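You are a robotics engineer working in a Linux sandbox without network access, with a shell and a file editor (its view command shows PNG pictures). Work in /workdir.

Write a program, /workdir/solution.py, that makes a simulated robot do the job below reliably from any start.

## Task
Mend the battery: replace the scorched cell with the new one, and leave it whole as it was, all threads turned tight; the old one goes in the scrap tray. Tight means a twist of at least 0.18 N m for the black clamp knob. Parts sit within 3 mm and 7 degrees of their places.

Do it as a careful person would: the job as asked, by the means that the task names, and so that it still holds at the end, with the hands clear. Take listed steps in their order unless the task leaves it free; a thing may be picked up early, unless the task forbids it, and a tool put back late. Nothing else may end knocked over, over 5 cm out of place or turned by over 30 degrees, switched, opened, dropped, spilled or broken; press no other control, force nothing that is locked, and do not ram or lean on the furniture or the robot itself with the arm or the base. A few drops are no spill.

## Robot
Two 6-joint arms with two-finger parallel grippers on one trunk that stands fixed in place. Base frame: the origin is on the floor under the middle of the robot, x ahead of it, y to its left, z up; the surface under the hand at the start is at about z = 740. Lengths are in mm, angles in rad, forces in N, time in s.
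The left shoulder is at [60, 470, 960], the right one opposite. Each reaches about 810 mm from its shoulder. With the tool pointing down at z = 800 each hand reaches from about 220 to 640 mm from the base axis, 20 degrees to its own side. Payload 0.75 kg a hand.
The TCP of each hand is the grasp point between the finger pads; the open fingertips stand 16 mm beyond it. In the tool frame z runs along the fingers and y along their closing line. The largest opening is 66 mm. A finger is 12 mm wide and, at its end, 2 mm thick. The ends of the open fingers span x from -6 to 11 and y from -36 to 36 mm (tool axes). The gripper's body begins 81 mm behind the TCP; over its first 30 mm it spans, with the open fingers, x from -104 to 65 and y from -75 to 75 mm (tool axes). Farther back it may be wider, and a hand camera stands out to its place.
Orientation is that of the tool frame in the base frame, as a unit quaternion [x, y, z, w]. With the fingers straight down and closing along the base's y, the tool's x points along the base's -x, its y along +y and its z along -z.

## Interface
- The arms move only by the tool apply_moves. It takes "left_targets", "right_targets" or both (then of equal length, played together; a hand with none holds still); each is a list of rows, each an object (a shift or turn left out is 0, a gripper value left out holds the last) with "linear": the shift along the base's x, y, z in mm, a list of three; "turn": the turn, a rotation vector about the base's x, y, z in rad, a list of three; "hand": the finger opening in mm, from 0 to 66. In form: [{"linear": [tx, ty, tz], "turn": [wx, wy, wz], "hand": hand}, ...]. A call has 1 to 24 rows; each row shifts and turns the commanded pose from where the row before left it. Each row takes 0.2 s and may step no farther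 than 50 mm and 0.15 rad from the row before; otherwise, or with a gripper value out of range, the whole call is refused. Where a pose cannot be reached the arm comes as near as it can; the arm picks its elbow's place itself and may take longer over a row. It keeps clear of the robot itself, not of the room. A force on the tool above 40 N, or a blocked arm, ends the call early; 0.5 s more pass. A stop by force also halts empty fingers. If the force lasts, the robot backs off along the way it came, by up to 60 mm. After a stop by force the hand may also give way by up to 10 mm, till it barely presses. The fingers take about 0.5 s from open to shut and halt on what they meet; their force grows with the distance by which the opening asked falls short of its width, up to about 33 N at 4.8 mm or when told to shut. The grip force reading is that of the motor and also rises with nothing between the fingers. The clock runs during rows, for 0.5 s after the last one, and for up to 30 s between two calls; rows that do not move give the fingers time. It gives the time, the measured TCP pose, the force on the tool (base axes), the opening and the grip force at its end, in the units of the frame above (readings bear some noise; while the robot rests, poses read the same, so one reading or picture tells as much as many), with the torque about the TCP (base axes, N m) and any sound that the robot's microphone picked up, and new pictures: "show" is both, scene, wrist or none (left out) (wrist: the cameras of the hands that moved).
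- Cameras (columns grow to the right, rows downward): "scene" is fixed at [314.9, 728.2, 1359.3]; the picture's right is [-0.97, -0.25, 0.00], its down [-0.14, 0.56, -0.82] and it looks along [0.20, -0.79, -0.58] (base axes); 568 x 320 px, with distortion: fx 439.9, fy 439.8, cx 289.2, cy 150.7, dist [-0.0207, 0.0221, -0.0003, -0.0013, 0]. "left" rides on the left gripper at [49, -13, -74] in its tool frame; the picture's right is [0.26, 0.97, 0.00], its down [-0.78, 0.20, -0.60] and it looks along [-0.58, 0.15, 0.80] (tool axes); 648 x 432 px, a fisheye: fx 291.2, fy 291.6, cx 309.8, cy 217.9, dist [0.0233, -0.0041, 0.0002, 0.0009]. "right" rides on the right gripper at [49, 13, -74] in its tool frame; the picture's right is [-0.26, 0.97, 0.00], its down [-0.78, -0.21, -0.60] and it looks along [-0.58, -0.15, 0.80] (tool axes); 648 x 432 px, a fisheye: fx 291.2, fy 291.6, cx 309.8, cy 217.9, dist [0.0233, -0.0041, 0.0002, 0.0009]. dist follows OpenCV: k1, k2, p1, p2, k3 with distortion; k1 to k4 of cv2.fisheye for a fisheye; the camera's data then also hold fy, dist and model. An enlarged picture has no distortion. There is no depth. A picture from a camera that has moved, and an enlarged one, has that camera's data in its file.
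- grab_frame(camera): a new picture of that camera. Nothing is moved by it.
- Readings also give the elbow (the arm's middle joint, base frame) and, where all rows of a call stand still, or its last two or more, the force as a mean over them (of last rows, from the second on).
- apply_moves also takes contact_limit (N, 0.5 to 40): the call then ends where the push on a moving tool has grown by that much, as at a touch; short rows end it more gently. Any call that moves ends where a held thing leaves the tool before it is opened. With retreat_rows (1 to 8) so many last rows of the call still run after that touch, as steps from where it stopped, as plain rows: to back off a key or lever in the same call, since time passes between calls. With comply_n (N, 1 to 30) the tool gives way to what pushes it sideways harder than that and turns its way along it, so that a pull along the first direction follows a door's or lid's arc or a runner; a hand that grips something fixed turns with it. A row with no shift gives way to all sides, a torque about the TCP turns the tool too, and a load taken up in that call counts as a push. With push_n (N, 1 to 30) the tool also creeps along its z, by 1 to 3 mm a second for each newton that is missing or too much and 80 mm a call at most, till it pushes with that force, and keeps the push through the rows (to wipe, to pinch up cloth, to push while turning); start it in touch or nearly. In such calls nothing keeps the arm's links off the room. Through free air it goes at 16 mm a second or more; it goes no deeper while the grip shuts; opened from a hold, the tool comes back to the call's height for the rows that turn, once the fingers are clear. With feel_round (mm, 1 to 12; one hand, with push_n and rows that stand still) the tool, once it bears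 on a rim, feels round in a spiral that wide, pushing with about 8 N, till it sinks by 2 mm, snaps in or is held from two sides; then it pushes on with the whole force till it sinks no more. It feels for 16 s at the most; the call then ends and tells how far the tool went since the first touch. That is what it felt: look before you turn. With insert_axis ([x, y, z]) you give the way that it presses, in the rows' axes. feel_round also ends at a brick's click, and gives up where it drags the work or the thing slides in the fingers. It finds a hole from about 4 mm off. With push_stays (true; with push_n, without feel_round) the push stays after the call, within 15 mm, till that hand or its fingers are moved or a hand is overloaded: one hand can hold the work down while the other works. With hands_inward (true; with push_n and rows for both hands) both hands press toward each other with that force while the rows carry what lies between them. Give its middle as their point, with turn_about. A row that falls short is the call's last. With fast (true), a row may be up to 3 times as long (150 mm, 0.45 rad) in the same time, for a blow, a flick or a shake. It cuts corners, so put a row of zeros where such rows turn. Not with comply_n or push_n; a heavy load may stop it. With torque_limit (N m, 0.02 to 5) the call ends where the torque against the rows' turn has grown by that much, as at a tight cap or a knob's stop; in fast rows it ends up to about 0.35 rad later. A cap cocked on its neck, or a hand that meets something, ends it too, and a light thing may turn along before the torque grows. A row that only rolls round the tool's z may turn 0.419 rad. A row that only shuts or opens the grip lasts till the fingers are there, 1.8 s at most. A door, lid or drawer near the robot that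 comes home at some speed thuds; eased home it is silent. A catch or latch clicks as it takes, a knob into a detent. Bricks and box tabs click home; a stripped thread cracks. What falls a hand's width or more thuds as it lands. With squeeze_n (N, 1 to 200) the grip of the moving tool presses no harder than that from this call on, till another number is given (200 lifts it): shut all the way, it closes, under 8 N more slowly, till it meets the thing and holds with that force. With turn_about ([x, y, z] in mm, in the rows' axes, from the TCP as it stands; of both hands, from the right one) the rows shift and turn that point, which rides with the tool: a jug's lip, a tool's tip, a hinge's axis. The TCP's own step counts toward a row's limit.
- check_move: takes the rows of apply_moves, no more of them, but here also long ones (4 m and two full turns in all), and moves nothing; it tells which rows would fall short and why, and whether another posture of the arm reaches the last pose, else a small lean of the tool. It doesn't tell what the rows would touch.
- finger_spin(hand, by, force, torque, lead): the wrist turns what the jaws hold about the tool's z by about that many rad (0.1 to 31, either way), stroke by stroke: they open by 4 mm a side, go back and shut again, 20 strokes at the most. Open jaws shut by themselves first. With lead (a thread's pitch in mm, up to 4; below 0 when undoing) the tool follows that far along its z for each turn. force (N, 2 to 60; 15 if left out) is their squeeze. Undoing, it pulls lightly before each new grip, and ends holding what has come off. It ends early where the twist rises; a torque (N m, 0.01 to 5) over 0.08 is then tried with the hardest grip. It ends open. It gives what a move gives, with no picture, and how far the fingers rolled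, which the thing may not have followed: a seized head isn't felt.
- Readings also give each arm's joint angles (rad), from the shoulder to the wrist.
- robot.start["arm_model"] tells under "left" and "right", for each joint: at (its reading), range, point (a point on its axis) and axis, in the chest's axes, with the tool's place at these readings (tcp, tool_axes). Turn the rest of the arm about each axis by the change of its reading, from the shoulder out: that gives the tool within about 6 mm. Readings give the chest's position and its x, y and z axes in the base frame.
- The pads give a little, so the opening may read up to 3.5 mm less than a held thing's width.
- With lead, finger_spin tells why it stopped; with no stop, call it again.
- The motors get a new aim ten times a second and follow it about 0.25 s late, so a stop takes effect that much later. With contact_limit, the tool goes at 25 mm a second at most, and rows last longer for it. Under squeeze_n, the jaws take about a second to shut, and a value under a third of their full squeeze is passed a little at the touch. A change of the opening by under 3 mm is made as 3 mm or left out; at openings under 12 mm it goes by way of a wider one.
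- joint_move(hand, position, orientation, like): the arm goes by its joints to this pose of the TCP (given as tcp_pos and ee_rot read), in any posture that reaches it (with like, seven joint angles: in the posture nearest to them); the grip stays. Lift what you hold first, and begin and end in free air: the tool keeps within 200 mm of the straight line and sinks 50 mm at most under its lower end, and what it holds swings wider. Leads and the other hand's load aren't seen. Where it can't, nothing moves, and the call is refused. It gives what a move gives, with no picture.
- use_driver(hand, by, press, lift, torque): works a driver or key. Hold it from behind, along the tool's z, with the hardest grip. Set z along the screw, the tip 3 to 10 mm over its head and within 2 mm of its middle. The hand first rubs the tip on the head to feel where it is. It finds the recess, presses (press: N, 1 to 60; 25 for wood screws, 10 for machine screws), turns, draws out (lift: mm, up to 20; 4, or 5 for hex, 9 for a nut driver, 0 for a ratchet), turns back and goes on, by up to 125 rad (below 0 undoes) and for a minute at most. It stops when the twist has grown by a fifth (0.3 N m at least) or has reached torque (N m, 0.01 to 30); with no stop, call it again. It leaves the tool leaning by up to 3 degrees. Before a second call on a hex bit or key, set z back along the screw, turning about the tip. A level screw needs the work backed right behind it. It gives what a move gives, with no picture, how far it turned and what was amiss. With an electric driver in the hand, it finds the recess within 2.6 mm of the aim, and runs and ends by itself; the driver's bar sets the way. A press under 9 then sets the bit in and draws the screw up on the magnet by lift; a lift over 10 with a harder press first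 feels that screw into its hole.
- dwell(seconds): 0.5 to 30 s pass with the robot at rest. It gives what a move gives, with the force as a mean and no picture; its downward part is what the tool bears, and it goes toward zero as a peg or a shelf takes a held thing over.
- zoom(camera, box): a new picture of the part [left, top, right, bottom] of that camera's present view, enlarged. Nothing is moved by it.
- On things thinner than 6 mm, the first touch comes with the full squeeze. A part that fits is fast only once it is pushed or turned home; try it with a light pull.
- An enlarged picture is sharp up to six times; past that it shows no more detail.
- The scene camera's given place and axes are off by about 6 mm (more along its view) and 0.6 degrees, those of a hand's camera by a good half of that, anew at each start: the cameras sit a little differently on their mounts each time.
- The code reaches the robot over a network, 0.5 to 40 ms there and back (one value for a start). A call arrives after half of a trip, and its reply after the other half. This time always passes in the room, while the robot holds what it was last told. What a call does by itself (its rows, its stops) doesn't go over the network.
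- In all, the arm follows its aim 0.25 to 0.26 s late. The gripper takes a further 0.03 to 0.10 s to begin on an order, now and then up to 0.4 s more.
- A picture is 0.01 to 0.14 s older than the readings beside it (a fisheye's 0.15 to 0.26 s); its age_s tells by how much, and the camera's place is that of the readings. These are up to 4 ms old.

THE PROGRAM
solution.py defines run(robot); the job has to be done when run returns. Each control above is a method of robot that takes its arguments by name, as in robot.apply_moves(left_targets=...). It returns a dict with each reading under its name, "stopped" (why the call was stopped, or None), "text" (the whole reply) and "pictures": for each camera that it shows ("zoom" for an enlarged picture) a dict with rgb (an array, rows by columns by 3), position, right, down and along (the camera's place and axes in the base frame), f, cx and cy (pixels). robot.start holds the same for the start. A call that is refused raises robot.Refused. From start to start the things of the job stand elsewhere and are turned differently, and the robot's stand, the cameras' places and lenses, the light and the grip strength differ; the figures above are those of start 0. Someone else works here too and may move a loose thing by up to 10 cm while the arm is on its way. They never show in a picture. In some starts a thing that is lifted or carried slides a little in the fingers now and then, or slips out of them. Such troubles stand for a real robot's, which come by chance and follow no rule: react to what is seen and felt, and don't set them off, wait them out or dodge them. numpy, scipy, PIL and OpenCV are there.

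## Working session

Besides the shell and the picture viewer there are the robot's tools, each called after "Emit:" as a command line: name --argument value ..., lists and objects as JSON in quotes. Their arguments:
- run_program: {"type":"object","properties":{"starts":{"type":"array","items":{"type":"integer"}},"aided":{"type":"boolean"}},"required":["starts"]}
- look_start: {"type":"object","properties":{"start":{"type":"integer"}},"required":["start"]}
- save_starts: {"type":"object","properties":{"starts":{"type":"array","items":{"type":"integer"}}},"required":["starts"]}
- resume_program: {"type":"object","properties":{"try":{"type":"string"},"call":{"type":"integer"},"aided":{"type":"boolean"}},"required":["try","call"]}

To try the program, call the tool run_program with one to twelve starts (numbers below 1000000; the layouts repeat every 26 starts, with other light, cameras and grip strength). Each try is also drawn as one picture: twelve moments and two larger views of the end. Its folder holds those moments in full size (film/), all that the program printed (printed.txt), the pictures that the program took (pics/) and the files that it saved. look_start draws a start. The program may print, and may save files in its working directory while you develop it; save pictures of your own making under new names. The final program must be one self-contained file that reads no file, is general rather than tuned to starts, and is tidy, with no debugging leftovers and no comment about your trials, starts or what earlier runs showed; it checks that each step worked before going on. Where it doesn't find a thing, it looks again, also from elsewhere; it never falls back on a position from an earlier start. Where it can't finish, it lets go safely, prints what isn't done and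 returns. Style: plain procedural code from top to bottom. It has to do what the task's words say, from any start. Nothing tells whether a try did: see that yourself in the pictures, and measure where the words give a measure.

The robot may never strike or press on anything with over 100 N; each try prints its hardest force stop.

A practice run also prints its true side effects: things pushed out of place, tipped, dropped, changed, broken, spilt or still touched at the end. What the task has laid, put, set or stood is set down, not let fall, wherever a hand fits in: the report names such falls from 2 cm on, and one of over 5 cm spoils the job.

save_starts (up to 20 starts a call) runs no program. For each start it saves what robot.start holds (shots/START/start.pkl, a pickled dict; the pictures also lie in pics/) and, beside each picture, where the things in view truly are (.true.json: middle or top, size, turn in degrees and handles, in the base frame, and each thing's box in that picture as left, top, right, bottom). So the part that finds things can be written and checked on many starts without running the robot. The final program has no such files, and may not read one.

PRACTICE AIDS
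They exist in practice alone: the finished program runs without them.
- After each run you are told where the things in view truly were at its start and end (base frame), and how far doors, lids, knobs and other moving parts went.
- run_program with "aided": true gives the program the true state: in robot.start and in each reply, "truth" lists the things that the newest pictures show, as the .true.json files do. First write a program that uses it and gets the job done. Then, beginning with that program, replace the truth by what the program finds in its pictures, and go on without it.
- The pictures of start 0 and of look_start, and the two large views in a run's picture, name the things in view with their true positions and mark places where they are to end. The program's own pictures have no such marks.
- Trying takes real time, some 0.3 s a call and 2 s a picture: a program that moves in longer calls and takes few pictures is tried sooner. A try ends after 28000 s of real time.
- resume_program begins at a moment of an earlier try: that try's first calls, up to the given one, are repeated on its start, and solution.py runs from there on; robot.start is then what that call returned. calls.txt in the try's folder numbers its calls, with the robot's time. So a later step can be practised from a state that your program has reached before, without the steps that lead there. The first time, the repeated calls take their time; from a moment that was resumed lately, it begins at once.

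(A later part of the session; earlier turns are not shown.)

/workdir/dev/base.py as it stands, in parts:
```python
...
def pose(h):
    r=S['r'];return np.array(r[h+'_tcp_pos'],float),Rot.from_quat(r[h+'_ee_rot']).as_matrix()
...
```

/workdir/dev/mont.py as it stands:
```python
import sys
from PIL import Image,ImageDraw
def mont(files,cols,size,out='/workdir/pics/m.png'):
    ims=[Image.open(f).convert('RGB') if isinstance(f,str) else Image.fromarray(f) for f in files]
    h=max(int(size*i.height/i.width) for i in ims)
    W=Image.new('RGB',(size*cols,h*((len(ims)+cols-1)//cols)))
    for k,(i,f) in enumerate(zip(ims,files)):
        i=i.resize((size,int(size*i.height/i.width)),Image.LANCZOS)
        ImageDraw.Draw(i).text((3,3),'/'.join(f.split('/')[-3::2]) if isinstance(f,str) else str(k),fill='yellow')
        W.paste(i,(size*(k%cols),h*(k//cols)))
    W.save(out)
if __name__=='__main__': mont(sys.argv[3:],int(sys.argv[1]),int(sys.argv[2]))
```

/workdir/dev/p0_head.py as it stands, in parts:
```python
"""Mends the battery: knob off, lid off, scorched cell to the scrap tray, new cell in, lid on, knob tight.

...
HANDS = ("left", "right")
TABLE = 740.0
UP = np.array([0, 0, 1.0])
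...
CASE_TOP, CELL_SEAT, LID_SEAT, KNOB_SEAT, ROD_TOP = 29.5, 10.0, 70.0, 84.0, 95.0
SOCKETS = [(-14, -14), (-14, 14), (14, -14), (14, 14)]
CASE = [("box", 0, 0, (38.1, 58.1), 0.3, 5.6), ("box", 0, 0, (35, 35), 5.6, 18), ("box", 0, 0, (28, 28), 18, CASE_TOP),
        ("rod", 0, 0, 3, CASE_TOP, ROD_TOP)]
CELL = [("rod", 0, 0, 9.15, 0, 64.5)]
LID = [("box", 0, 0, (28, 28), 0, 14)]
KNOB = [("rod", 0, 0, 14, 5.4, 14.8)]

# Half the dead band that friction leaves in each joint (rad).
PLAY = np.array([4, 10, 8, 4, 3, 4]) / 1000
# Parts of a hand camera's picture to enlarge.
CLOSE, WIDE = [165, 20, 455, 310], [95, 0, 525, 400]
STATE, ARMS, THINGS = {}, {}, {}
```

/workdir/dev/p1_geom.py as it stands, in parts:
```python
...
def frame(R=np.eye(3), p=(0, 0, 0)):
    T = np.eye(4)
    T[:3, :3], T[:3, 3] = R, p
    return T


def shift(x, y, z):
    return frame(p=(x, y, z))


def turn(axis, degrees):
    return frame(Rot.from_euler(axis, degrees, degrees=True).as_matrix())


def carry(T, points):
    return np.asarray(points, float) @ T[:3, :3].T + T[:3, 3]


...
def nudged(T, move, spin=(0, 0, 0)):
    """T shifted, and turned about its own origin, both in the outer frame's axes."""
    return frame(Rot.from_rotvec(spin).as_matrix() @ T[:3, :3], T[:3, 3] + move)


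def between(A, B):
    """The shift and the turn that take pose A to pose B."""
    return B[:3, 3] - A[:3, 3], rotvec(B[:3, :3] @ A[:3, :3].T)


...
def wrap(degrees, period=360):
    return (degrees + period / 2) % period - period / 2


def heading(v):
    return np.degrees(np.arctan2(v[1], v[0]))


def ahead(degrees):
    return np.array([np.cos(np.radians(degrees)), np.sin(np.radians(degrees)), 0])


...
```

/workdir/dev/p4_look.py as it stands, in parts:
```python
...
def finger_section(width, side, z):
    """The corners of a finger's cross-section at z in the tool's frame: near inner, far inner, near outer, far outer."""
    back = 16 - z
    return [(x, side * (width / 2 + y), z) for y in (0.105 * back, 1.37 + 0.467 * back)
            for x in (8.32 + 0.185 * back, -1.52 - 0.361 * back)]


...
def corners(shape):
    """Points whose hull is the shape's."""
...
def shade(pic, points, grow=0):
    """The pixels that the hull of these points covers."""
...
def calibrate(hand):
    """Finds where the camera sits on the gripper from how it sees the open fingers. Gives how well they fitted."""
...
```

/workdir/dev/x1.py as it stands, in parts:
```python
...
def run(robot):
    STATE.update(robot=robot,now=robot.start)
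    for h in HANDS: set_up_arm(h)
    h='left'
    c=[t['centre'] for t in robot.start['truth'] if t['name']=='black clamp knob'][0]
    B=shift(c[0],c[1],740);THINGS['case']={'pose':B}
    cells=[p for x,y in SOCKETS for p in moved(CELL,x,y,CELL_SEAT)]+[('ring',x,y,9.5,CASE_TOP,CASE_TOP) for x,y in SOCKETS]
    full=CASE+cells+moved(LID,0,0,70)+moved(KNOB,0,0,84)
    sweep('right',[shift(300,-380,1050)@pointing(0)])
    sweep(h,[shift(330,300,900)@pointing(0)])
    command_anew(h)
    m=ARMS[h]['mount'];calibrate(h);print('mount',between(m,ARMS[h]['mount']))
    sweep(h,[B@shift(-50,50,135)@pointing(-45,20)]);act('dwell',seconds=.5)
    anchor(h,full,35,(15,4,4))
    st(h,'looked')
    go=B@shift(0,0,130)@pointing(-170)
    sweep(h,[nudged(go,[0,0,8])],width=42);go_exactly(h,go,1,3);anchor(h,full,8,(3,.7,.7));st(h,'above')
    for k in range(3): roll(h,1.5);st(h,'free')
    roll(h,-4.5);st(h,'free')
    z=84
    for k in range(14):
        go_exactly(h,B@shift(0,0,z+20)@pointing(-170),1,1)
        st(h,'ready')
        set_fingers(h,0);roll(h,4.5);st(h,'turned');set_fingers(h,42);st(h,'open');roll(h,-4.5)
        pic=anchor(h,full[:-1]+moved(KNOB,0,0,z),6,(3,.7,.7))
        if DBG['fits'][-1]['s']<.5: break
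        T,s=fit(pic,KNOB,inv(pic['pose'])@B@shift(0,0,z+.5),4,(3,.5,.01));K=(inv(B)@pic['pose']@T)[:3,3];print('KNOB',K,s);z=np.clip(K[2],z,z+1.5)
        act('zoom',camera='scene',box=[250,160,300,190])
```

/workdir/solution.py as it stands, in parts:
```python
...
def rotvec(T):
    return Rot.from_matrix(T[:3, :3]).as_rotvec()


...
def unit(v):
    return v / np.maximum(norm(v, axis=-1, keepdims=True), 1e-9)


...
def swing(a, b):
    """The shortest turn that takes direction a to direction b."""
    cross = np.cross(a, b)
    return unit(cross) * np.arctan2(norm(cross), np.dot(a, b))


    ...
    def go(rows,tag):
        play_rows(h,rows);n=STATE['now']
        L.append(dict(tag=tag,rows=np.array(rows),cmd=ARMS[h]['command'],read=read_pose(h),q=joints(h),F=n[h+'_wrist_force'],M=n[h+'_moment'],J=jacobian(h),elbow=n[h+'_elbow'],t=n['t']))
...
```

```bash
cd /workdir && python3 - <<'E'
s=open('dev/p0_head.py').read()
a=s.index('# Half the dead band');b=s.index('# Parts of a hand')
s=s[:a]+'''# How far a joint's command leads it when it creeps down or up (rad), and how stiff it is (N mm a rad).
BAND = np.array([[-5, -35, -17, -3, -2, -6], [5, -9, -1, 3, 2, 6]]) / 1000
STIFFNESS = np.array([43, 190, 170, 78, 37, 10]) * 1000
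'''+s[b:]
open('dev/p0_head.py','w').write(s)
E
cat > dev/p3_arm.py <<'E'
# ---------------------------------------------------------------- moving the arms

def act(control, **arguments):
    reply = getattr(STATE["robot"], control)(**arguments)
    if "left_tcp_pos" in reply:
        STATE["now"] = reply
    return reply


def opening(hand):
    return STATE["now"][hand + "_width"]


def joints(hand):
    return np.array(STATE["now"][hand + "_joint angles"])


def read_pose(hand):
    now = STATE["now"]
    return frame(Rot.from_quat(now[hand + "_ee_rot"]).as_matrix(), now[hand + "_tcp_pos"])


def outward(hand, T):
    return heading(T[:3, 3] - ARMS[hand]["shoulder"])


def corrected(hand, T, sign=1):
    """The true pose for a reading, or with sign -1 the reverse. The error turns with the arm about its base."""
    move, spin = sign * carry(turn("z", outward(hand, T)), ARMS[hand]["error"])
    return nudged(T, move, spin)


def correct(hand, true):
    T = read_pose(hand)
    ARMS[hand]["error"] = carry(turn("z", -outward(hand, T)), between(T, true))


def tool(hand):
    return corrected(hand, read_pose(hand))


def tip(hand):
    """The pose of what the hand holds, or of the empty tool. Goals are given for this pose."""
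    return tool(hand) @ ARMS[hand]["grip"]


def pointing(yaw, tilt=0):
    """The tool pointing down and, by tilt, toward yaw; its fingers close level."""
    return turn("z", yaw) @ turn("y", 180 - tilt)


def camera_pose(pic):
    return frame(Rot.from_matrix(np.c_[pic["right"], pic["down"], pic["along"]]).as_matrix(), pic["position"])


def set_up_arm(hand):
    start = STATE["robot"].start
    model = start["arm_model"][hand]
    points = np.array(model["point"]) + start["chest position"]
    links = np.diff([points[1], points[3], points[5], np.add(model["tcp"], start["chest position"])], axis=0)
    ARMS[hand] = {"model": model, "points": points, "shoulder": points[1], "links": norm(links, axis=1),
                  "mount": inv(read_pose(hand)) @ camera_pose(start["pictures"][hand]), "error": np.zeros((2, 3)),
                  "command": read_pose(hand), "sure": False, "band": BAND.copy(), "holds": None, "grip": np.eye(4)}


def jacobian(hand, point=None):
    model, point = ARMS[hand]["model"], read_pose(hand)[:3, 3] if point is None else point
    T, columns = np.eye(4), []
    for axis, pivot, angle in zip(np.array(model["axis"]), ARMS[hand]["points"], joints(hand) - model["at"]):
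        if axis.any():
            way = T[:3, :3] @ axis
            columns.append(np.r_[np.cross(way, point - carry(T, pivot)), way])
            R = Rot.from_rotvec(axis * angle).as_matrix()
            T = T @ frame(R, pivot - R @ pivot)
    return np.array(columns).T


def lead(hand):
    """How far each joint's command is ahead of the joint."""
    return np.linalg.solve(jacobian(hand), np.concatenate(between(read_pose(hand), ARMS[hand]["command"])))


def play_rows(hand, steps, width=None, **options):
    """Runs rows of shift and turn and keeps track of the commanded pose. A stop that wasn't asked for is an error."""
    arm = ARMS[hand]
    for first in range(0, len(steps), 24):
        part = np.array(steps[first:first + 24], float)
        rows = [{"linear": step[:3].tolist(), "turn": step[3:].tolist()} for step in part]
        if width is not None:
            rows[0]["hand"] = float(width)
        stopped = act("apply_moves", **{hand + "_targets": rows}, **options)["stopped"]
        if stopped:
            arm["command"], arm["sure"] = read_pose(hand), False
            if "torque_limit" in options:
                return stopped
            raise RuntimeError(f"the {hand} arm was stopped: {stopped}")
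        for step in part:
            arm["command"] = nudged(arm["command"], step[:3], step[3:])
    return None


def command_anew(hand):
    """After a stop, sets the commanded pose outright, so that it is known exactly again."""
    T = ARMS[hand]["command"]
    if not ARMS[hand]["sure"]:
        act("joint_move", hand=hand, position=T[:3, 3].tolist(), like=joints(hand).tolist(),
            orientation=Rot.from_matrix(T[:3, :3]).as_quat().tolist())
        ARMS[hand]["sure"] = True


def split(step, pace):
    """A shift and turn cut into rows no longer than pace."""
    count = int(np.ceil(max(norm(step[:3]) / pace, norm(step[3:]) / min(pace / 200, 0.14), 1e-6)))
    return [step / count] * count


def best_shift(hand, move, loose):
    """The commanded shift that moves the tip as asked, through the joints' dead bands. Height counts less."""
    J, to_joints = jacobian(hand, tip(hand)[:3, 3])[:3], inv(jacobian(hand))[:, :3]
    low, high = ARMS[hand]["band"]
    before, best = np.clip(lead(hand), low, high), move
    grid = carry(turn("z", outward(hand, tip(hand))), list(product(range(-6, 7), range(-6, 7), range(-12, 13, 2))))
    for spacing in (1.2, 0.4, 0.13, 0.04):
        shifts = best + spacing * grid
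        ahead_by = before + shifts @ to_joints.T
        miss = (ahead_by - np.clip(ahead_by, low, high)) @ J.T - move
        best = shifts[np.argmin(((miss / [0.15, 0.15, loose]) ** 2).sum(1) + 0.05 * norm(shifts - move, axis=1))]
    return best


def steer(hand, goal, turning=False, loose=0.7, pace=3, free=True):
    """One short, straight move. Rows that turn make the wrist tremble, so fine moves only shift."""
    arm, J, before = ARMS[hand], jacobian(hand), lead(hand)
    if turning:
        want = np.concatenate(between(tool(hand), goal @ inv(arm["grip"])))
        change = np.linalg.solve(J, want)
        take_up = (np.where(change > 0, *arm["band"][::-1]) - before) * np.clip(np.abs(change) / 0.004, 0, 1)
        rows = split(J @ take_up, 8) + split(want, pace)
    else:
        rows = split(np.r_[best_shift(hand, between(tip(hand), goal)[0], loose), 0, 0, 0], pace)
    play_rows(hand, rows + [np.zeros(6)])
    after = lead(hand)
    moved = before + np.linalg.solve(J, np.sum(rows, 0)) - after
    if free:
        for edge, sign in ((0, -1), (1, 1)):
            off = after - arm["band"][edge]
            off = np.where((sign * moved > 0.002) | (sign * off > 0), off, 0) * (0.3 if turning else 0.7)
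            arm["band"] += np.outer(np.where(np.arange(2) == edge, 1, 0.6), off)
        arm["band"] = np.clip(np.sort(arm["band"], 0), BAND - 0.015, BAND + 0.015)


def is_at(hand, goal, within, loose, degrees):
    move, spin = between(tip(hand), goal)
    return norm(move[:2]) < within and abs(move[2]) < loose and np.degrees(norm(spin)) < degrees


def go_exactly(hand, goal, within=0.5, loose=1.5, degrees=1.0):
    """Steers until the tip rests at a nearby pose: within so many mm sideways, loose mm in height, and degrees."""
    goal = within_reach(hand, goal)
    for count in range(16):
        ease = 1 + max(count - 5, 0) / 8
        if is_at(hand, goal, within * ease, loose * ease, degrees * ease * (1.3 if count else 1)):
            return
        move, spin = between(tip(hand), goal)
        far = norm(move[:2]) > 6 or move[2] > 6
        steer(hand, goal, far or np.degrees(norm(spin)) > degrees * ease * (1.3 if count else 0.8), loose / 2,
              np.clip(norm(move) / 4, 3, 10))
    raise RuntimeError(f"the {hand} hand doesn't come to rest where it should")


def press(hand, newtons):
    """Commands the tip so much farther down that it bears on what it touches with that much more force."""
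    give = jacobian(hand, tip(hand)[:3, 3])[2] * -newtons / STIFFNESS
    play_rows(hand, split(np.r_[(jacobian(hand) @ give)[:3], 0, 0, 0], 2))


def stretch(hand, T):
    """By how many mm a tool pose is beyond the arm's reach."""
    arm, T = ARMS[hand], corrected(hand, T, -1)
    return norm(T[:3, 3] - arm["links"][2] * T[:3, 2] + 10 * UP - arm["shoulder"]) - arm["links"][:2].sum() + 7


def within_reach(hand, goal):
    """A goal for the tip, leaned about the tip as far as the arm needs to reach it."""
    axis = ahead(outward(hand, goal) - 90)
    for _ in range(12):
        goal = nudged(goal, 0, axis * np.clip(stretch(hand, goal @ inv(ARMS[hand]["grip"])), 0, 30) / 250)
    return goal


def blend(hand, A, B, share):
    """A tool pose between two others, turning the way round that the wrist allows."""
    yaws = [outward(hand, T) + wrap(heading(T[:3, 1]) - 90 - outward(hand, T)) for T in (A, B)]
    first, last = [turn("z", -yaw) @ frame(T[:3, :3]) for yaw, T in zip(yaws, (A, B))]
    T = turn("z", yaws[0] + share * (yaws[1] - yaws[0])) @ nudged(first, 0, share * between(first, last)[1])
    return frame(T[:3, :3], A[:3, 3] + share * (B[:3, 3] - A[:3, 3]))


def path_through(hand, poses, pace):
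    path = [poses[0]]
    for A, B in zip(poses, poses[1:]):
        count = len(split(2.1 * np.concatenate(between(A, blend(hand, A, B, 0.5))), pace))
        path += [blend(hand, A, B, (k + 1) / count) for k in range(count)]
    return path


def sweep(hand, goals, pace=25, width=None):
    """A plain move through free air, good to a centimetre. The arm's sag is allowed for."""
    arm = ARMS[hand]
    path = path_through(hand, [tool(hand)] + [within_reach(hand, T) @ inv(arm["grip"]) for T in goals], pace)
    commands = [arm["command"]]
    for T in path[1:]:
        T = corrected(hand, T, -1)
        out, radius = outward(hand, T), norm((T[:3, 3] - arm["shoulder"])[:2])
        commands.append(nudged(T, 0.022 * radius * UP + 3 * ahead(out), 0.026 * ahead(out - 90)))
    steps = [row for A, B in zip(commands, commands[1:]) for row in split(np.concatenate(between(A, B)), 45)]
    play_rows(hand, steps[:-1] + [steps[-1] * share for share in (0.6, 0.3, 0.1)], width)


def roll(hand, angle, pace=0.41, **options):
    """Turns the last joint alone; above 0 is anticlockwise from above."""
    count = int(np.ceil(abs(angle) / pace))
    return play_rows(hand, [np.r_[0, 0, 0, -ARMS[hand]["command"][:3, 2] * angle / count]] * count, **options)


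def set_fingers(hand, width, **options):
    play_rows(hand, [np.zeros(6)], width, **options)


E
python3 dev/mont.py 3 560 runs/010_start2/fit_007_01.jpg runs/010_start2/fit_015_02.jpg runs/010_start2/fit_135_24.jpg
```

```text
(no output)
```

View /workdir/pics/m.png

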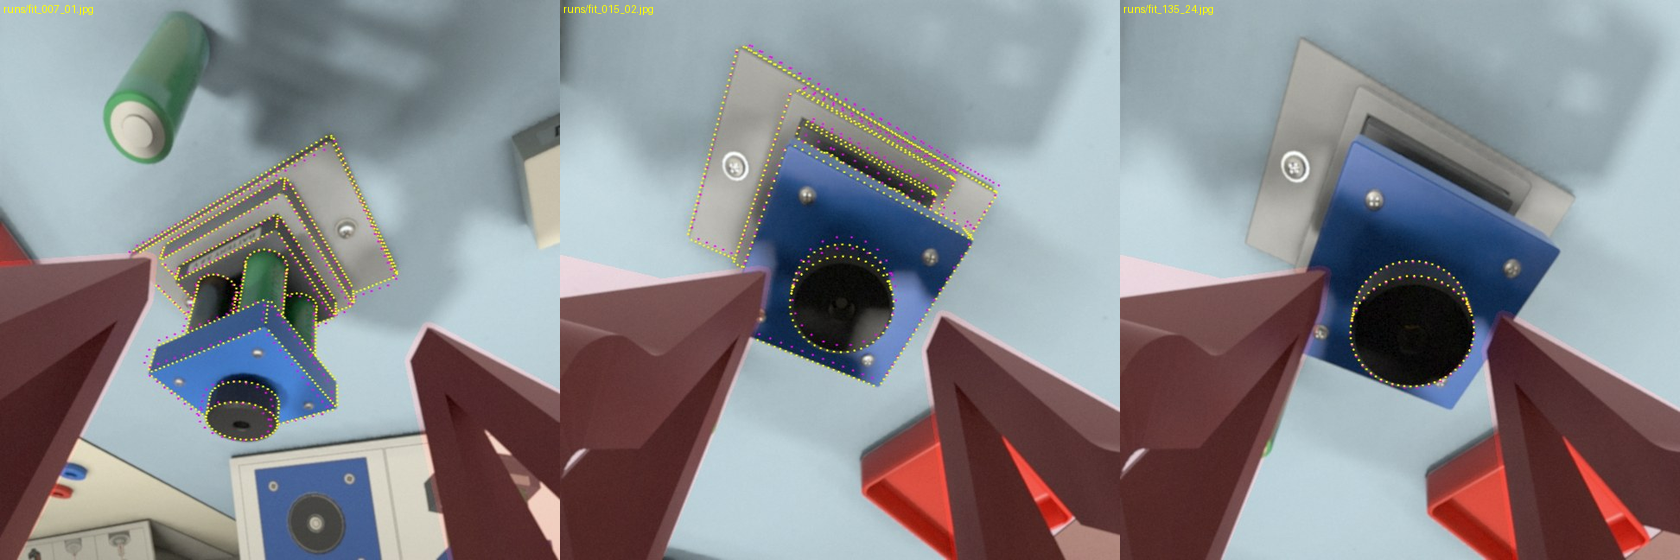

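```bash
cd /workdir && cat >> dev/p4_look.py <<'E'
def moved(shape, x, y, z):
    return [(kind, a + x, b + y, size, z0 + z, z1 + z) for kind, a, b, size, z0, z1 in shape]


def at(x, y, z, yaw=0):
    """A pose on the battery."""
    return STATE["battery"] @ shift(x, y, z) @ turn("z", yaw)


def seat(name, x, y, z):
    THINGS[name].update(seat=(x, y, z), pose=at(x, y, z))


def battery_shape():
    shape = CASE + [("ring", x, y, 9.5, CASE_TOP, CASE_TOP) for x, y in SOCKETS]
    for thing in THINGS.values():
        if thing["seat"]:
            shape += moved(thing["shape"], *thing["seat"])
    return shape


def look(hand):
    """A close picture. What the hand holds is measured in it, and then masked."""
    arm, pic = ARMS[hand], snap(hand)
    if arm["holds"]:
        shape = THINGS[arm["holds"]]["shape"]
        T, share = fit(pic, shape, inv(arm["mount"]) @ arm["grip"], 6, (2, 1.5, 1.5 if shape is LID else 0.01))
        if share > 0.5:
            arm["grip"] = arm["mount"] @ T
        pic["blind"] = pic["blind"] | shade(pic, carry(tip(hand), corners(shape)), 6)
    return pic


def sight_battery(hand, reach=8, doubt=(3, 0.7, 0.7)):
    """Corrects the arm's readings by a picture of the battery, and gives that picture."""
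    pic = look(hand)
    for wider in (1, 3):
        T, share = fit(pic, battery_shape(), inv(pic["pose"]) @ STATE["battery"], reach * wider, np.multiply(doubt, wider))
        if share > 0.5:
            pic["pose"] = STATE["battery"] @ inv(T)
            correct(hand, pic["pose"] @ inv(ARMS[hand]["mount"]))
            return pic
    raise RuntimeError("the battery doesn't look as it should")


def sight(pic, name, reach, doubt):
    """Measures an upright thing near where it is thought to be. Tells whether it is there."""
    thing = THINGS[name]
    T, share = fit(pic, thing["shape"], inv(pic["pose"]) @ thing["pose"], reach,
                   (doubt, 0.7, 5 if thing["shape"][0][0] == "box" else 0.01))
    if share > 0.55:
        thing["pose"] = pic["pose"] @ T
    return share > 0.55


E
cat > dev/p5_plan.py <<'E'
# ---------------------------------------------------------------- choosing postures and paths

def squares(points):
    """The rows and columns of the table's map under these points."""
    index = np.round((np.asarray(points)[..., :2] - MAP[0, 0, :2]) / SQUARE).astype(int)
    index = np.clip(index, 0, np.array(MAP.shape[:2]) - 1)
    return index[..., 0], index[..., 1]


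def footprint(pose, shape, margin):
    mask = np.zeros(MAP.shape[:2], np.uint8)
    rows, cols = squares(carry(pose, corners(shape)))
    cv2.fillConvexPoly(mask, cv2.convexHull(np.c_[cols, rows].astype(np.int32)), 1)
    return cv2.distanceTransform(1 - mask, cv2.DIST_L2, 5) * SQUARE <= margin


def skyline(margin, without=()):
    """The height of what stands on each square of the table, or within margin of it."""
    size = 2 * int(margin / SQUARE) + 1
    heights = TABLE + cv2.dilate(STATE["clutter"], cv2.getStructuringElement(cv2.MORPH_ELLIPSE, (size, size)))
    solids = [(STATE["battery"], [part]) for part in CASE]
    solids += [(thing["pose"], thing["shape"]) for name, thing in THINGS.items()
               if name not in without and thing["pose"] is not None]
    for pose, shape in solids:
        heights = np.maximum(heights, footprint(pose, shape, margin) * carry(pose, corners(shape))[:, 2].max())
    return heights


def hand_points(width):
    """Points on the underside of the gripper, in the tool's frame."""
    points = [p for side in (-1, 1) for z in range(16, -75, -10) for p in finger_section(width, side, z)]
    return np.array(points + list(product(range(-125, 75, 15), range(-75, 76, 15), [-72])))


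def headroom(heights, points):
    return (points[:, 2] - heights[squares(points)]).min()


def awkward(hand, T):
    """How badly a tool pose suits the arm's joints. Under 1 it can be used."""
    arm, (upper, fore, last) = ARMS[hand], ARMS[hand]["links"]
    wrist = T[:3, 3] - last * T[:3, 2] - arm["shoulder"]
    far = norm(wrist)
    slope = np.arcsin(wrist[2] / far) - np.arccos(min((fore ** 2 + far ** 2 - upper ** 2) / (2 * fore * far), 1))
    bend = swing(ahead(heading(wrist)) * np.cos(slope) + UP * np.sin(slope), T[:3, 2])
    rolls = [norm(swing(unit(bend), way)) for way in (ahead(heading(wrist) + 90), T[:3, 1])]
    over = np.array([stretch(hand, T) / 12, (260 - far) / 30, (0.5 - norm(bend)) / 0.15, (norm(bend) - 1.9) / 0.15,
                     (rolls[0] - 1.0) / 0.4, (rolls[1] - 2.0) / 0.5])
    return (np.maximum(over + 0.5, 0) ** 2).sum() / 2.25 + 0.03 * (rolls[0] + rolls[1])


def crowded(T, heights, width):
    """How near the gripper comes to the things around, the table apart. Under 1 it is clear."""
    points = carry(T, hand_points(width))
    return max(25 - headroom(np.where(heights > TABLE + 1, heights, 0), points), 0) / 20


def grasp(name, tilt):
    """The tool's pose on a thing, in the thing's frame."""
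    return shift(0, 0, THINGS[name]["grasp"]) @ pointing(0, tilt)


def standing(position, yaw):
    return frame(p=position) @ turn("z", yaw)


def best_yaw(hand, name, position, tilt, heights):
    """The way to face a thing that stands at a position, and how bad that still is."""
    options = []
    for off in range(-120, 121, 15):
        yaw = outward(hand, frame(p=position)) + off
        T = standing(position, yaw) @ grasp(name, tilt)
        options.append((awkward(hand, nudged(T, 30 * UP)) + crowded(T, heights, THINGS[name]["open"]), yaw))
    return min(options)


def free_spot(hand, name):
    """An open place on the table near the battery to put a thing down."""
    heights = skyline(8, [name])
    room = cv2.distanceTransform(((skyline(0, [name]) <= TABLE + 1) & STATE["bare"]).astype(np.uint8), cv2.DIST_L2, 5) * SQUARE
    reach = norm((MAP - ARMS[hand]["shoulder"])[..., :2], axis=2)
    cost = np.maximum(85 - room, 0) / 30 + np.maximum(np.abs(reach - 470) - 70, 0) / 30
    cost += np.abs(norm(MAP - at(0, 0, 0)[:3, 3], axis=2) - 150) / 300 + 100 * (room < 45)
    options = []
    for _ in range(6):
        square = np.unravel_index(cost.argmin(), cost.shape)
        badness, yaw = best_yaw(hand, name, MAP[square], 0, heights)
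        options.append((cost[square] + badness, yaw, square))
        cost[norm(MAP - MAP[square], axis=2) < 40] = 1000
    badness, yaw, square = min(options)
    if badness > 50:
        raise RuntimeError(f"no free place for the {name}")
    return standing(MAP[square], yaw)


def travel(hand, goal, width=None):
    """Takes the tip to a pose in free air: up as far as needed to clear all things, across, and down."""
    arm, heights = ARMS[hand], skyline(22)
    points = hand_points(max(opening(hand), width or 0))
    if arm["holds"]:
        points = np.r_[points, carry(arm["grip"], corners(THINGS[arm["holds"]]["shape"])), [arm["grip"][:3, 3]]]
    ends = [tip(hand), goal]
    for level in TABLE + np.arange(30, 200, 10):
        high = [nudged(T, max(level - T[2, 3], 0) * UP) for T in ends]
        path = path_through(hand, [T @ inv(arm["grip"]) for T in high], 15)
        if min(headroom(heights, carry(T, points)) for T in path) > 20:
            break
    sweep(hand, high + [goal], 20 if arm["holds"] else 28, width)
    command_anew(hand)


E
cat > dev/p7_job.py <<'E'
# ---------------------------------------------------------------- taking and putting

def above(T, height):
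    return nudged(T, height * UP)


def height_over(hand, goal):
    return tip(hand)[2, 3] - goal[2, 3]


def rise(hand, height, aside=(0, 0, 0)):
    """Draws the tip straight up."""
    goal = within_reach(hand, nudged(tip(hand), height * UP + aside))
    for _ in range(4):
        steer(hand, goal, True, pace=5, free=False)
        if height_over(hand, goal) > -4:
            return
    raise RuntimeError(f"the {hand} hand doesn't come free")


def lower(hand, goal, mouth=0.0, deepest=-12.0):
    """Lowers the tip toward a goal until it bears on something, and gives its height over the goal.

    It feels its way round the goal and round the mouth of a guide; inside the guide it lets itself be led.
    """
    stalls = 0
    while stalls < 2 and height_over(hand, goal) > deepest:
        height = height_over(hand, goal)
        step = np.clip(height - (mouth if height > mouth - 3 else 0) - 3, 2.5, 6)
        aim = above(tip(hand), -step) if mouth and height < mouth - 3 else above(goal, height - step)
        steer(hand, aim, loose=0.3, pace=2, free=False)
        stalls = stalls + 1 if height - height_over(hand, goal) < 0.3 * step else 0
    return height_over(hand, goal)


def unload(hand):
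    """Takes back what the command is ahead of the arm, so that the hand stays put when it lets go."""
    before = lead(hand)
    play_rows(hand, split(np.r_[(jacobian(hand) @ (np.clip(before, *ARMS[hand]["band"]) - before))[:3], 0, 0, 0], 4))


def close_on(hand, name, squeeze=200):
    set_fingers(hand, 0, squeeze_n=squeeze)
    if not -4 < opening(hand) - THINGS[name]["width"] < 1.5:
        raise RuntimeError(f"the fingers don't hold the {name}")


def take(hand, name, pose):
    """Shuts the fingers on a thing that stands at a pose; from now on it rides with the tool."""
    close_on(hand, name)
    grip = inv(tool(hand)) @ pose
    grip[1, 3] = 0
    ARMS[hand].update(holds=name, grip=grip)
    THINGS[name].update(pose=None, seat=None)


def let_go(hand, width=None):
    arm = ARMS[hand]
    thing = THINGS[arm["holds"]]
    thing["pose"] = standing(tip(hand)[:3, 3], heading(tip(hand)[:3, 0]))
    unload(hand)
    arm.update(holds=None, grip=np.eye(4))
    set_fingers(hand, thing["width"] + 3)
    set_fingers(hand, width or thing["open"])


def pick_up(hand, name, yaw, tilt=0):
    """Takes a thing that stands on the table."""
    thing = THINGS[name]
    travel(hand, above(standing(thing["pose"][:3, 3], yaw) @ grasp(name, tilt), 55), thing["open"])
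    for height, reach, doubt in ((36, 25, 10), (12, 6, 3), (0, 5, 2)):
        if not sight(look(hand), name, reach, doubt):
            raise RuntimeError(f"the {name} isn't where it was")
        pose = standing(thing["pose"][:3, 3], yaw)
        go_exactly(hand, above(pose @ grasp(name, tilt), height), 0.8 + height / 20, 1 + height / 6)
    take(hand, name, pose)
    rise(hand, 25)
    look(hand)


def put_down(hand, goal):
    """Stands the held thing on the table or in the tray, and sees that it stays."""
    name = ARMS[hand]["holds"]
    travel(hand, above(goal, 35))
    look(hand)
    go_exactly(hand, above(goal, 9), 3, 3)
    if abs(lower(hand, goal)) > 11:
        raise RuntimeError(f"the {name} finds no footing")
    let_go(hand)
    rise(hand, 36)
    if not sight(look(hand), name, 6, 3):
        raise RuntimeError(f"the {name} doesn't stand where it was put")


def insert(hand, goal, mouth):
    """Lowers the held thing into its place on the battery. It meets its guide at the height mouth over the goal."""
    go_exactly(hand, above(goal, mouth + 12), 1.5, 3, 0.8)
    for attempt in range(9):
        aim = nudged(goal, min(attempt // 2, 1) * (0.6 + 0.12 * attempt) * ahead(140 * attempt))
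        sight_battery(hand)
        go_exactly(hand, above(aim, mouth + 4), 0.5, 1.5)
        if lower(hand, aim, mouth, -4) < 2:
            return
        rise(hand, mouth + 12 - height_over(hand, goal))
    raise RuntimeError(f"the {ARMS[hand]['holds']} doesn't go into its place")


# ---------------------------------------------------------------- the steps of the job

def facing(hand):
    """The yaw on the battery, square to it, that suits the arm best."""
    return 90 * round((outward(hand, at(0, 0, 0)) - heading(at(0, 0, 0)[:3, 0])) / 91)


def knob_height(hand):
    """Sees the knob on the rod, and gives how far it is above its seat."""
    pic = sight_battery(hand)
    if not sight(pic, "knob", 5, 3):
        raise RuntimeError("the knob isn't on the rod")
    x, y, z = (inv(at(0, 0, 0)) @ THINGS["knob"]["pose"])[:3, 3]
    eye = (inv(at(0, 0, z + 12)) @ pic["pose"])[:3, 3]
    seat("knob", 0, 0, z - 0.7 * eye[2] * np.dot([x, y], eye[:2]) / np.dot(eye[:2], eye[:2]))
    return THINGS["knob"]["seat"][2] - KNOB_SEAT


def knob_grasp(hand, wound):
    return standing(THINGS["knob"]["pose"][:3, 3], outward(hand, at(0, 0, 0)) + np.degrees(wound)) @ grasp("knob", 0)


def reach_knob(hand, wound):
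    """Brings the open fingers round the knob, with the wrist wound up by so many rad."""
    if not is_at(hand, knob_grasp(hand, wound), 6, 8, 8):
        travel(hand, above(knob_grasp(hand, wound), 42), THINGS["knob"]["open"])
        go_exactly(hand, above(knob_grasp(hand, wound), 20), 2, 3)
        knob_height(hand)
    if not is_at(hand, within_reach(hand, knob_grasp(hand, wound)), 1.8, 1.8, 1.5):
        go_exactly(hand, knob_grasp(hand, wound), 0.9, 1.2)


def remove_knob(hand):
    spare = 2
    for _ in range(18):
        reach_knob(hand, -STROKE / 2)
        if not spare:
            break
        close_on(hand, "knob")
        roll(hand, STROKE)
        set_fingers(hand, THINGS["knob"]["open"])
        roll(hand, -STROKE)
        spare -= knob_height(hand) > THREAD - 0.7
    else:
        raise RuntimeError("the knob doesn't come loose")
    close_on(hand, "knob")
    roll(hand, STROKE / 2)
    take(hand, "knob", standing(THINGS["knob"]["pose"][:3, 3], heading(tool(hand)[:3, 1]) - 90))
    rise(hand, 7)
    sight_battery(hand)
    rise(hand, 15)
    put_down(hand, free_spot(hand, "knob"))


def remove_lid(hand):
    pose = at(0, 0, LID_SEAT, facing(hand))
    goal = pose @ grasp("lid", 0)
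    travel(hand, above(goal, 45), 66)
    go_exactly(hand, above(goal, 22), 2, 3)
    sight_battery(hand)
    go_exactly(hand, above(goal, 14), 1.2, 2)
    go_exactly(hand, goal, 0.8, 1)
    take(hand, "lid", pose)
    rise(hand, 9)
    sight_battery(hand)
    rise(hand, 28)
    put_down(hand, free_spot(hand, "lid"))


def socket_pose():
    x, y = STATE["socket"]
    return at(x, y, CELL_SEAT, heading((-x, -y)))


def remove_cell(hand, tilt):
    pose = socket_pose()
    goal = pose @ grasp("old cell", tilt)
    travel(hand, above(goal, 60), THINGS["old cell"]["open"])
    go_exactly(hand, above(goal, 38), 2, 3)
    sight_battery(hand)
    go_exactly(hand, above(goal, 28), 1, 3)
    go_exactly(hand, above(goal, 12), 1, 3)
    go_exactly(hand, goal, 0.7, 1.5)
    take(hand, "old cell", pose)
    rise(hand, 10)
    sight_battery(hand)
    rise(hand, 18)
    rise(hand, 20, -20 * pose[:3, 0])


def fit_cell(hand):
    pose = socket_pose()
    travel(hand, nudged(pose, 50 * UP - 20 * pose[:3, 0]))
    sight_battery(hand)
    insert(hand, pose, CASE_TOP - CELL_SEAT)
    let_go(hand)
    seat("new cell", *STATE["socket"], CELL_SEAT)
    rise(hand, 40, -8 * pose[:3, 0])
    sight(sight_battery(hand), "new cell", 5, 2)


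def fit_lid(hand):
    pose = at(0, 0, LID_SEAT, facing(hand))
    travel(hand, above(pose, 55))
    sight_battery(hand)
    insert(hand, pose, ROD_TOP - LID_SEAT)
    let_go(hand)
    seat("lid", 0, 0, LID_SEAT)
    rise(hand, 35)
    sight(sight_battery(hand), "lid", 5, 2)


def fit_knob(hand):
    pose = standing(at(0, 0, KNOB_SEAT + THREAD)[:3, 3], outward(hand, at(0, 0, 0)))
    travel(hand, above(pose, 35))
    sight_battery(hand)
    insert(hand, pose, ROD_TOP - KNOB_SEAT - THREAD)
    roll(hand, -STROKE / 2, 0.2)
    let_go(hand)
    seat("knob", 0, 0, KNOB_SEAT + THREAD)
    roll(hand, STROKE)


def tighten_knob(hand):
    for _ in range(18):
        gap = knob_height(hand)
        reach_knob(hand, STROKE / 2)
        close_on(hand, "knob")
        if roll(hand, -STROKE, 0.41 if gap > 1.5 else 0.05, torque_limit=0.3):
            break
        set_fingers(hand, THINGS["knob"]["open"])
        roll(hand, STROKE)
    for _ in range(14):
        roll(hand, -0.01)
        if abs(STATE["now"][hand + "_moment"][2]) > 0.4:
            break
    set_fingers(hand, THINGS["knob"]["open"])
    rise(hand, 25)
    knob_height(hand)


E
cat > dev/x4.py <<'E'
def run(robot):
    STATE.update(robot=robot,now=robot.start,clutter=np.zeros(MAP.shape[:2],np.float32),bare=(MAP[...,0]>250)&(MAP[...,0]<560)&(MAP[...,1]<400))
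    for h in HANDS: set_up_arm(h)
    S=[]
    for h,y,yaw in (('right',-60,15),('right',-300,0),('left',300,0),('left',60,-15)):
        sweep(h,[shift(330,y,1000)@pointing(yaw,-10)],35);command_anew(h);calibrate(h);snap(h,WIDE)
    tr=DBG['truth'];c=tr['black clamp knob']['centre'];STATE['battery']=shift(c[0],c[1],740);STATE['socket']=(-14,-14)
    STATE['clutter'][norm(MAP-at(20,140,0)[:3,3],axis=2)<32]=20
    for name,(shape,g,w,o) in PARTS.items(): THINGS[name]=dict(shape=shape,grasp=g,width=w,open=o,pose=None,seat=None)
    for k,(x,y) in enumerate(SOCKETS[1:]): THINGS['cell%d'%k]=dict(shape=CELL);seat('cell%d'%k,x,y,CELL_SEAT)
    seat('old cell',-14,-14,CELL_SEAT);seat('lid',0,0,LID_SEAT);seat('knob',0,0,KNOB_SEAT)
    THINGS['new cell']['pose']=shift(*tr['new cell']['centre'][:2],740)
    THINGS['tray']['pose']=standing((*tr['scrap tray']['centre'][:2],740),tr['scrap tray']['yaw'])
    h='left'
    sweep(h,[at(-50,50,135)@pointing(-45,20)]);sight_battery(h,35,(15,4,4))
    remove_knob(h);remove_lid(h)
    remove_cell(h,0)
    put_down(h,free_spot(h,'old cell'))
    THINGS['new cell']['pose']=shift(*tr['new cell']['centre'][:2],740)
    for name,f in (('new cell',fit_cell),('lid',fit_lid),('knob',fit_knob)):
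        P=THINGS[name]['pose']
        pick_up(h,name,heading(P[:3,0]) if name=='lid' else best_yaw(h,name,P[:3,3],0,skyline(8,[name]))[1]);f(h)
    tighten_knob(h)
    sweep(h,[shift(330,300,1000)@pointing(0)])
E
python3 - <<'E'
s=open('dev/p0_head.py').read()
s=s.replace('''
# How far a joint''','''TRAY = [("box", 0, 0, (60, 45), 0, 28)]
# The things to handle: shape, height of the TCP over the foot when gripped, width, and opening to come with.
PARTS = {"knob": (KNOB, 20, 28, 42), "lid": (LID, 19, 56, 66), "old cell": (CELL, 54, 18, 30),
         "new cell": (CELL, 54, 18, 30), "tray": (TRAY, None, None, None)}
# The length of the knob's thread, and the wrist's turn in one stroke (rad).
THREAD, STROKE = 6.0, 4.5

# The middles of the squares of the table's map.
SQUARE = 5
MAP = np.stack(np.meshgrid(np.arange(120, 900, SQUARE), np.arange(-600, 700, SQUARE), [TABLE], indexing="ij"), -1)[:, :, 0]

# How far a joint''',1)
open('dev/p0_head.py','w').write(s)
E
cat > dev/dbg.py <<'E'

# ---- dev
import pickle,time,functools
T0=time.time()
from PIL import Image
np.set_printoptions(precision=2,suppress=True,linewidth=200)
DBG={'n':0,'fits':[],'truth':{},'snaps':{},'steers':[]}
def _truth(r):
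    tr=r.get('truth') or []
    for t in tr:
        if 'centre' in t:
            o=DBG['truth'].get(t['name'])
            DBG['truth'][t['name']]=t
_act=act
def act(control,**a):
    DBG['n']+=1;r=_act(control,**a);_truth(r)
    if control=='zoom': r['pictures']['zoom']['n']=DBG['n']
    ex=[l for l in r['text'].split('\n') if not l.startswith(('left_','right_','chest','t:','left joints','right joints','stops so far','stopped'))]
    if control not in('zoom',) and (ex or r['stopped']): print('   #',DBG['n'],control,r['stopped'],ex)
    return r
_snap=snap
def snap(hand,box=CLOSE):
    p=_snap(hand,box)
    DBG['snaps'][p['n']]=dict(png=cv2.imencode('.png',p['rgb'])[1],box=box,f=p['f'],cx=p['cx'],cy=p['cy'],pose=p['pose'],hand=hand,now={k:v for k,v in STATE['now'].items() if k not in('pictures','text','truth','arm_model')},arm=pickle.loads(pickle.dumps(ARMS[hand])),things=pickle.loads(pickle.dumps(THINGS)),battery=STATE.get('battery'),truth=dict(DBG['truth']))
    return p
_fit=fit
def fit(pic,shape,guess,reach,doubt):
    T,s=_fit(pic,shape,guess,reach,doubt)
    off=inv(guess)@T;k=len(DBG['fits'])
    nm={id(CELL):'cell',id(LID):'lid',id(KNOB):'knob',id(TRAY):'tray'}.get(id(shape),'fingers' if shape[0][0]=='line' else 'battery')
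    print('     fit',pic['n'],k,nm,round(s,2),off[:3,3],np.degrees(rotvec(off)))
    DBG['fits'].append(dict(n=pic['n'],name=nm,blind=np.packbits(pic['blind']),shape=shape,guess=guess,reach=reach,doubt=doubt,T=T,s=s,pose=pic['pose']))
    return T,s
def state(h):
    T=tip(h);n=STATE['now'];U=inv(STATE.get('battery',np.eye(4)))@T
    return f"{U[:3,3].round(1)} ax {np.degrees(U[:2,2]).round(1)} yaw {heading(U[:3,1])-90:.1f} F {n[h+'_wrist_force']} Mz {n[h+'_moment'][2]} w {n[h+'_width']} lead {np.round(lead(h)*1000).astype(int)}"
def _log(name,level,enter=False):
    f=globals().get(name)
    if f is None: return
    def g(*a,**k):
        h=a[0] if a and isinstance(a[0],str) and a[0] in HANDS else None;n0=DBG['n']
        arg=[round(x,2) if isinstance(x,float) else x for x in a if isinstance(x,(str,int,float))]
        if enter: print(' '*level+'>>',name,arg,'call',DBG['n'],'t',STATE['now']['t'],'real',round(time.time()-T0))
        r=f(*a,**k)
        if not enter: print(' '*level+name,arg[1:] if h else arg,f"{n0}+{DBG['n']-n0}",'->',round(r,2) if isinstance(r,float) else r if isinstance(r,(bool,str,np.bool_)) else '',state(h) if h else '')
        if name=='sight_battery': print('     error',ARMS[h]['error'][0],np.degrees(ARMS[h]['error'][1]),'grip',ARMS[h]['grip'][:3,3],np.degrees(ARMS[h]['grip'][:2,2]))
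        return r
    globals()[name]=g
for _n in 'survey remove_knob remove_lid remove_cell scrap_cell fetch_cell fit_cell fit_lid fit_knob tighten_knob pick_up put_down insert find recover stand_up'.split(): _log(_n,0,True)
for _n in 'go_exactly lower rise travel roll close_on knob_height sight_battery let_go press'.split(): _log(_n,2)
_st=steer
def steer(hand,goal,*a,**k):
    P=turn('z',outward(hand,tip(hand)))[:3,:3];w=between(tip(hand),goal);b=lead(hand);band=ARMS[hand]['band'].copy();c=ARMS[hand]['command'];r0=read_pose(hand)
    _st(hand,goal,*a,**k);e=between(tip(hand),goal);f=lambda v:np.round(v*1000).astype(int)
    DBG['steers'].append(dict(n=DBG['n'],hand=hand,c0=c,c1=ARMS[hand]['command'],r0=r0,r1=read_pose(hand),J=jacobian(hand),q=joints(hand),band=band,want=w,left=e,a=a,k=k,F=STATE['now'][hand+'_wrist_force'],holds=ARMS[hand]['holds']))
    print('       st',DBG['n'],'T' if a and a[0] else '-',(w[0]@P).round(1),(np.degrees(w[1])@P).round(1),'>',(e[0]@P).round(1),'lead',f(lead(hand)),'band',f(band[0,:5]),f(band[1,:5]),'Fz',STATE['now'][hand+'_wrist_force'][2])
_run=run
def run(robot):
    _truth(robot.start)
    try: _run(robot)
    except Exception:
        import traceback;print('!!',traceback.format_exc())
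    pickle.dump(DBG,open('dbg.pkl','wb'));print('\n'*3000)
E
cat dev/p[0-57]_*.py dev/x4.py dev/dbg.py > solution.py; python3 -c "import solution"
```

```text
(no output)
```

Emit:
run_program --starts '[2,4,17]' --aided true

```text
start 2: the program ran to its end; ended at 282 s after 192 calls; force stops 0; side effects: none; picture: runs/013_start2/film.png
truly, at the start (base frame, mm): green cell middle [484.0, 119.0, 782.0], turned -90.0 degrees; green cell middle [456.0, 119.0, 782.0], turned -90.0 degrees; new cell middle [380.0, 131.0, 772.0], turned 32.0 degrees; blue contact lid middle [470.0, 105.0, 817.0], turned -90.0 degrees; black clamp knob middle [470.0, 105.0, 832.0], turned -90.0 degrees; scorched cell middle [456.0, 91.0, 782.0], turned -90.0 degrees; scrap top [352.0, -44.0, 744.0], turned 67.0 degrees; scrap tray middle [352.0, -44.0, 754.0], turned 67.0 degrees; battery case middle [470.0, 105.0, 790.0], turned -90.0 degrees; cell stand middle [490.0, 245.0, 750.0], turned -90.0 degrees; brass contact ring middle [520.0, -220.0, 744.0], turned -90.0 degrees; ball bearing middle [485.0, -285.0, 745.0], turned -90.0 degrees; blue blade fuse middle [468.0, 426.0, 758.0], turned -90.0 degrees
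truly, at the end (base frame, mm): green cell middle [484.0, 119.0, 782.0], turned -91.0 degrees; green cell middle [484.0, 90.0, 782.0], turned -89.0 degrees; green cell middle [456.0, 118.0, 782.0], turned -89.0 degrees; new cell middle [456.0, 91.0, 782.0], turned 124.0 degrees; blue contact lid middle [268.0, 172.0, 747.0], turned -147.0 degrees; black clamp knob middle [378.0, 231.0, 748.0], turned -117.0 degrees; scorched cell middle [434.0, 331.0, 772.0], turned -155.0 degrees; scrap top [352.0, -44.0, 744.0], turned 67.0 degrees; scrap tray middle [352.0, -44.0, 754.0], turned 67.0 degrees; battery case middle [470.0, 105.0, 790.0], turned -90.0 degrees; cell stand middle [490.0, 245.0, 750.0], turned -90.0 degrees; ball bearing middle [485.0, -285.0, 745.0], turned -90.0 degrees; ball bearing middle [485.0, -355.0, 745.0], turned -90.0 degrees; brass contact ring middle [520.0, -220.0, 744.0], turned -90.0 degrees; brass contact ring middle [555.0, -285.0, 744.0], turned -90.0 degrees; brass contact ring middle [555.0, -355.0, 744.0], turned -90.0 degrees

start 4: the program ran to its end; ended at 169 s after 119 calls; force stops 0; side effects: pk knob is still touched; picture: runs/013_start4/film.png
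truly, at the start (base frame, mm): green cell middle [534.0, 91.0, 782.0], turned -90.0 degrees; green cell middle [506.0, 119.0, 782.0], turned -90.0 degrees; new cell middle [430.0, 109.0, 772.0], turned 162.0 degrees; blue contact lid middle [520.0, 105.0, 817.0], turned -90.0 degrees; black clamp knob middle [520.0, 105.0, 832.0], turned -90.0 degrees; scorched cell middle [506.0, 91.0, 782.0], turned -90.0 degrees; scrap top [413.0, -2.0, 744.0], turned -111.0 degrees; scrap tray middle [413.0, -2.0, 754.0], turned -111.0 degrees; cell stand middle [540.0, 245.0, 750.0], turned -90.0 degrees; blue blade fuse middle [518.0, 426.0, 758.0], turned -90.0 degrees; battery case middle [520.0, 105.0, 790.0], turned -90.0 degrees; green terminal plug middle [570.0, 426.0, 757.0], turned -90.0 degrees; red blade fuse middle [518.0, 478.0, 758.0], turned -90.0 degrees; green terminal plug middle [570.0, 478.0, 757.0], turned 90.0 degrees; orange terminal plug middle [626.0, 426.0, 757.0], turned -90.0 degrees; slotted pad middle [570.0, 478.0, 747.0], turned -90.0 degrees
truly, at the end (base frame, mm): green cell middle [534.0, 92.0, 782.0], turned -90.0 degrees; green cell middle [506.0, 120.0, 782.0], turned -90.0 degrees; new cell middle [430.0, 109.0, 772.0], turned 162.0 degrees; blue contact lid middle [520.0, 105.0, 817.0], turned -91.0 degrees; black clamp knob middle [517.0, 108.0, 855.0], turned -166.0 degrees; scorched cell middle [505.0, 92.0, 782.0], turned -90.0 degrees; scrap top [413.0, -2.0, 744.0], turned -111.0 degrees; battery case middle [520.0, 105.0, 790.0], turned -90.0 degrees; cell stand middle [540.0, 245.0, 750.0], turned -90.0 degrees; scrap tray middle [413.0, -2.0, 754.0], turned -111.0 degrees; leaflet middle [749.0, 120.0, 873.0], turned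 -94.0 degrees; ball bearing middle [535.0, -285.0, 745.0], turned -90.0 degrees; ball bearing middle [535.0, -355.0, 745.0], turned -90.0 degrees; blue blade fuse middle [518.0, 426.0, 758.0], turned -90.0 degrees; green terminal plug middle [570.0, 426.0, 757.0], turned -90.0 degrees; orange terminal plug middle [626.0, 426.0, 757.0], turned -90.0 degrees

start 17: the program ran to its end; ended at 412 s after 281 calls; force stops 0; side effects: pk cell3 is still touched; picture: runs/013_start17/film.png
truly, at the start (base frame, mm): green cell middle [484.0, 119.0, 782.0], turned -90.0 degrees; green cell middle [484.0, 91.0, 782.0], turned -90.0 degrees; green cell middle [456.0, 119.0, 782.0], turned -90.0 degrees; new cell middle [408.0, 189.0, 772.0], turned -63.0 degrees; blue contact lid middle [470.0, 105.0, 817.0], turned -90.0 degrees; black clamp knob middle [470.0, 105.0, 832.0], turned -90.0 degrees; scorched cell middle [456.0, 91.0, 782.0], turned -90.0 degrees; scrap top [455.0, -49.0, 744.0], turned -112.0 degrees; scrap tray middle [455.0, -49.0, 754.0], turned -112.0 degrees; brass contact ring middle [520.0, -220.0, 744.0], turned -90.0 degrees; ball bearing middle [485.0, -285.0, 745.0], turned -90.0 degrees; blue spacer middle [595.0, -220.0, 744.0], turned -90.0 degrees; brass contact ring middle [555.0, -285.0, 744.0], turned -90.0 degrees; battery case middle [470.0, 105.0, 790.0], turned -90.0 degrees; ball bearing middle [485.0, -355.0, 745.0], turned -90.0 degrees; red spacer middle [625.0, -285.0, 744.0], turned -90.0 degrees
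truly, at the end (base frame, mm): green cell middle [484.0, 119.0, 782.0], turned -90.0 degrees; green cell middle [484.0, 91.0, 782.0], turned -94.0 degrees; green cell middle [456.0, 119.0, 782.0], turned -92.0 degrees; new cell middle [461.0, 87.0, 813.0], turned 20.0 degrees; blue contact lid middle [335.0, 131.0, 747.0], turned -157.0 degrees; black clamp knob middle [340.0, 28.0, 748.0], turned 176.0 degrees; scorched cell middle [435.0, 330.0, 772.0], turned -156.0 degrees; scrap top [455.0, -49.0, 744.0], turned -112.0 degrees; battery case middle [470.0, 105.0, 790.0], turned -90.0 degrees; scrap tray middle [455.0, -49.0, 754.0], turned -112.0 degrees; cell stand middle [490.0, 245.0, 750.0], turned -90.0 degrees; leaflet middle [686.0, 122.0, 873.0], turned -79.0 degrees; ball bearing middle [485.0, -285.0, 745.0], turned -90.0 degrees; ball bearing middle [485.0, -355.0, 745.0], turned -90.0 degrees; brass contact ring middle [520.0, -220.0, 744.0], turned -90.0 degrees; brass contact ring middle [555.0, -285.0, 744.0], turned -90.0 degrees
```

```bash
cd /workdir; for s in 2 4 17; do echo == $s; grep -E "^>>|^!!|Error|#" runs/013_start$s/printed.txt | cut -c1-200 | tail -32; done
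```

```text
== 2
>> remove_knob ['left'] call 16 t 15.9 real 31
>> put_down ['left'] call 87 t 123.5 real 207
>> remove_lid ['left'] call 99 t 140.6 real 230
>> put_down ['left'] call 110 t 157.6 real 253
>> remove_cell ['left', 0] call 122 t 176.6 real 281
>> put_down ['left'] call 137 t 199.9 real 309
>> pick_up ['left', 'new cell', np.float64(-46.65)] call 150 t 220.8 real 335
>> fit_cell ['left'] call 163 t 237.5 real 356
>> insert ['left', 19.5] call 166 t 244.2 real 365
>> pick_up ['left', 'lid', np.float64(-56.19)] call 190 t 276.9 real 411
!! Traceback (most recent call last):
    raise RuntimeError(f"the {name} isn't where it was")
RuntimeError: the lid isn't where it was
== 4
>> remove_knob ['left'] call 16 t 16.2 real 31
!! Traceback (most recent call last):
    raise RuntimeError(f"the {hand} hand doesn't come free")
RuntimeError: the left hand doesn't come free
== 17
>> remove_knob ['left'] call 16 t 16.5 real 31
>> put_down ['left'] call 76 t 113.0 real 205
>> remove_lid ['left'] call 91 t 133.7 real 231
>> put_down ['left'] call 100 t 148.9 real 251
>> remove_cell ['left', 0] call 112 t 168.0 real 278
>> put_down ['left'] call 124 t 189.1 real 303
>> pick_up ['left', 'new cell', np.float64(-38.91)] call 138 t 209.7 real 332
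>> fit_cell ['left'] call 148 t 222.9 real 351
>> insert ['left', 19.5] call 151 t 230.1 real 361
!! Traceback (most recent call last):
    raise RuntimeError(f"the {ARMS[hand]['holds']} doesn't go into its place")
RuntimeError: the new cell doesn't go into its place
```

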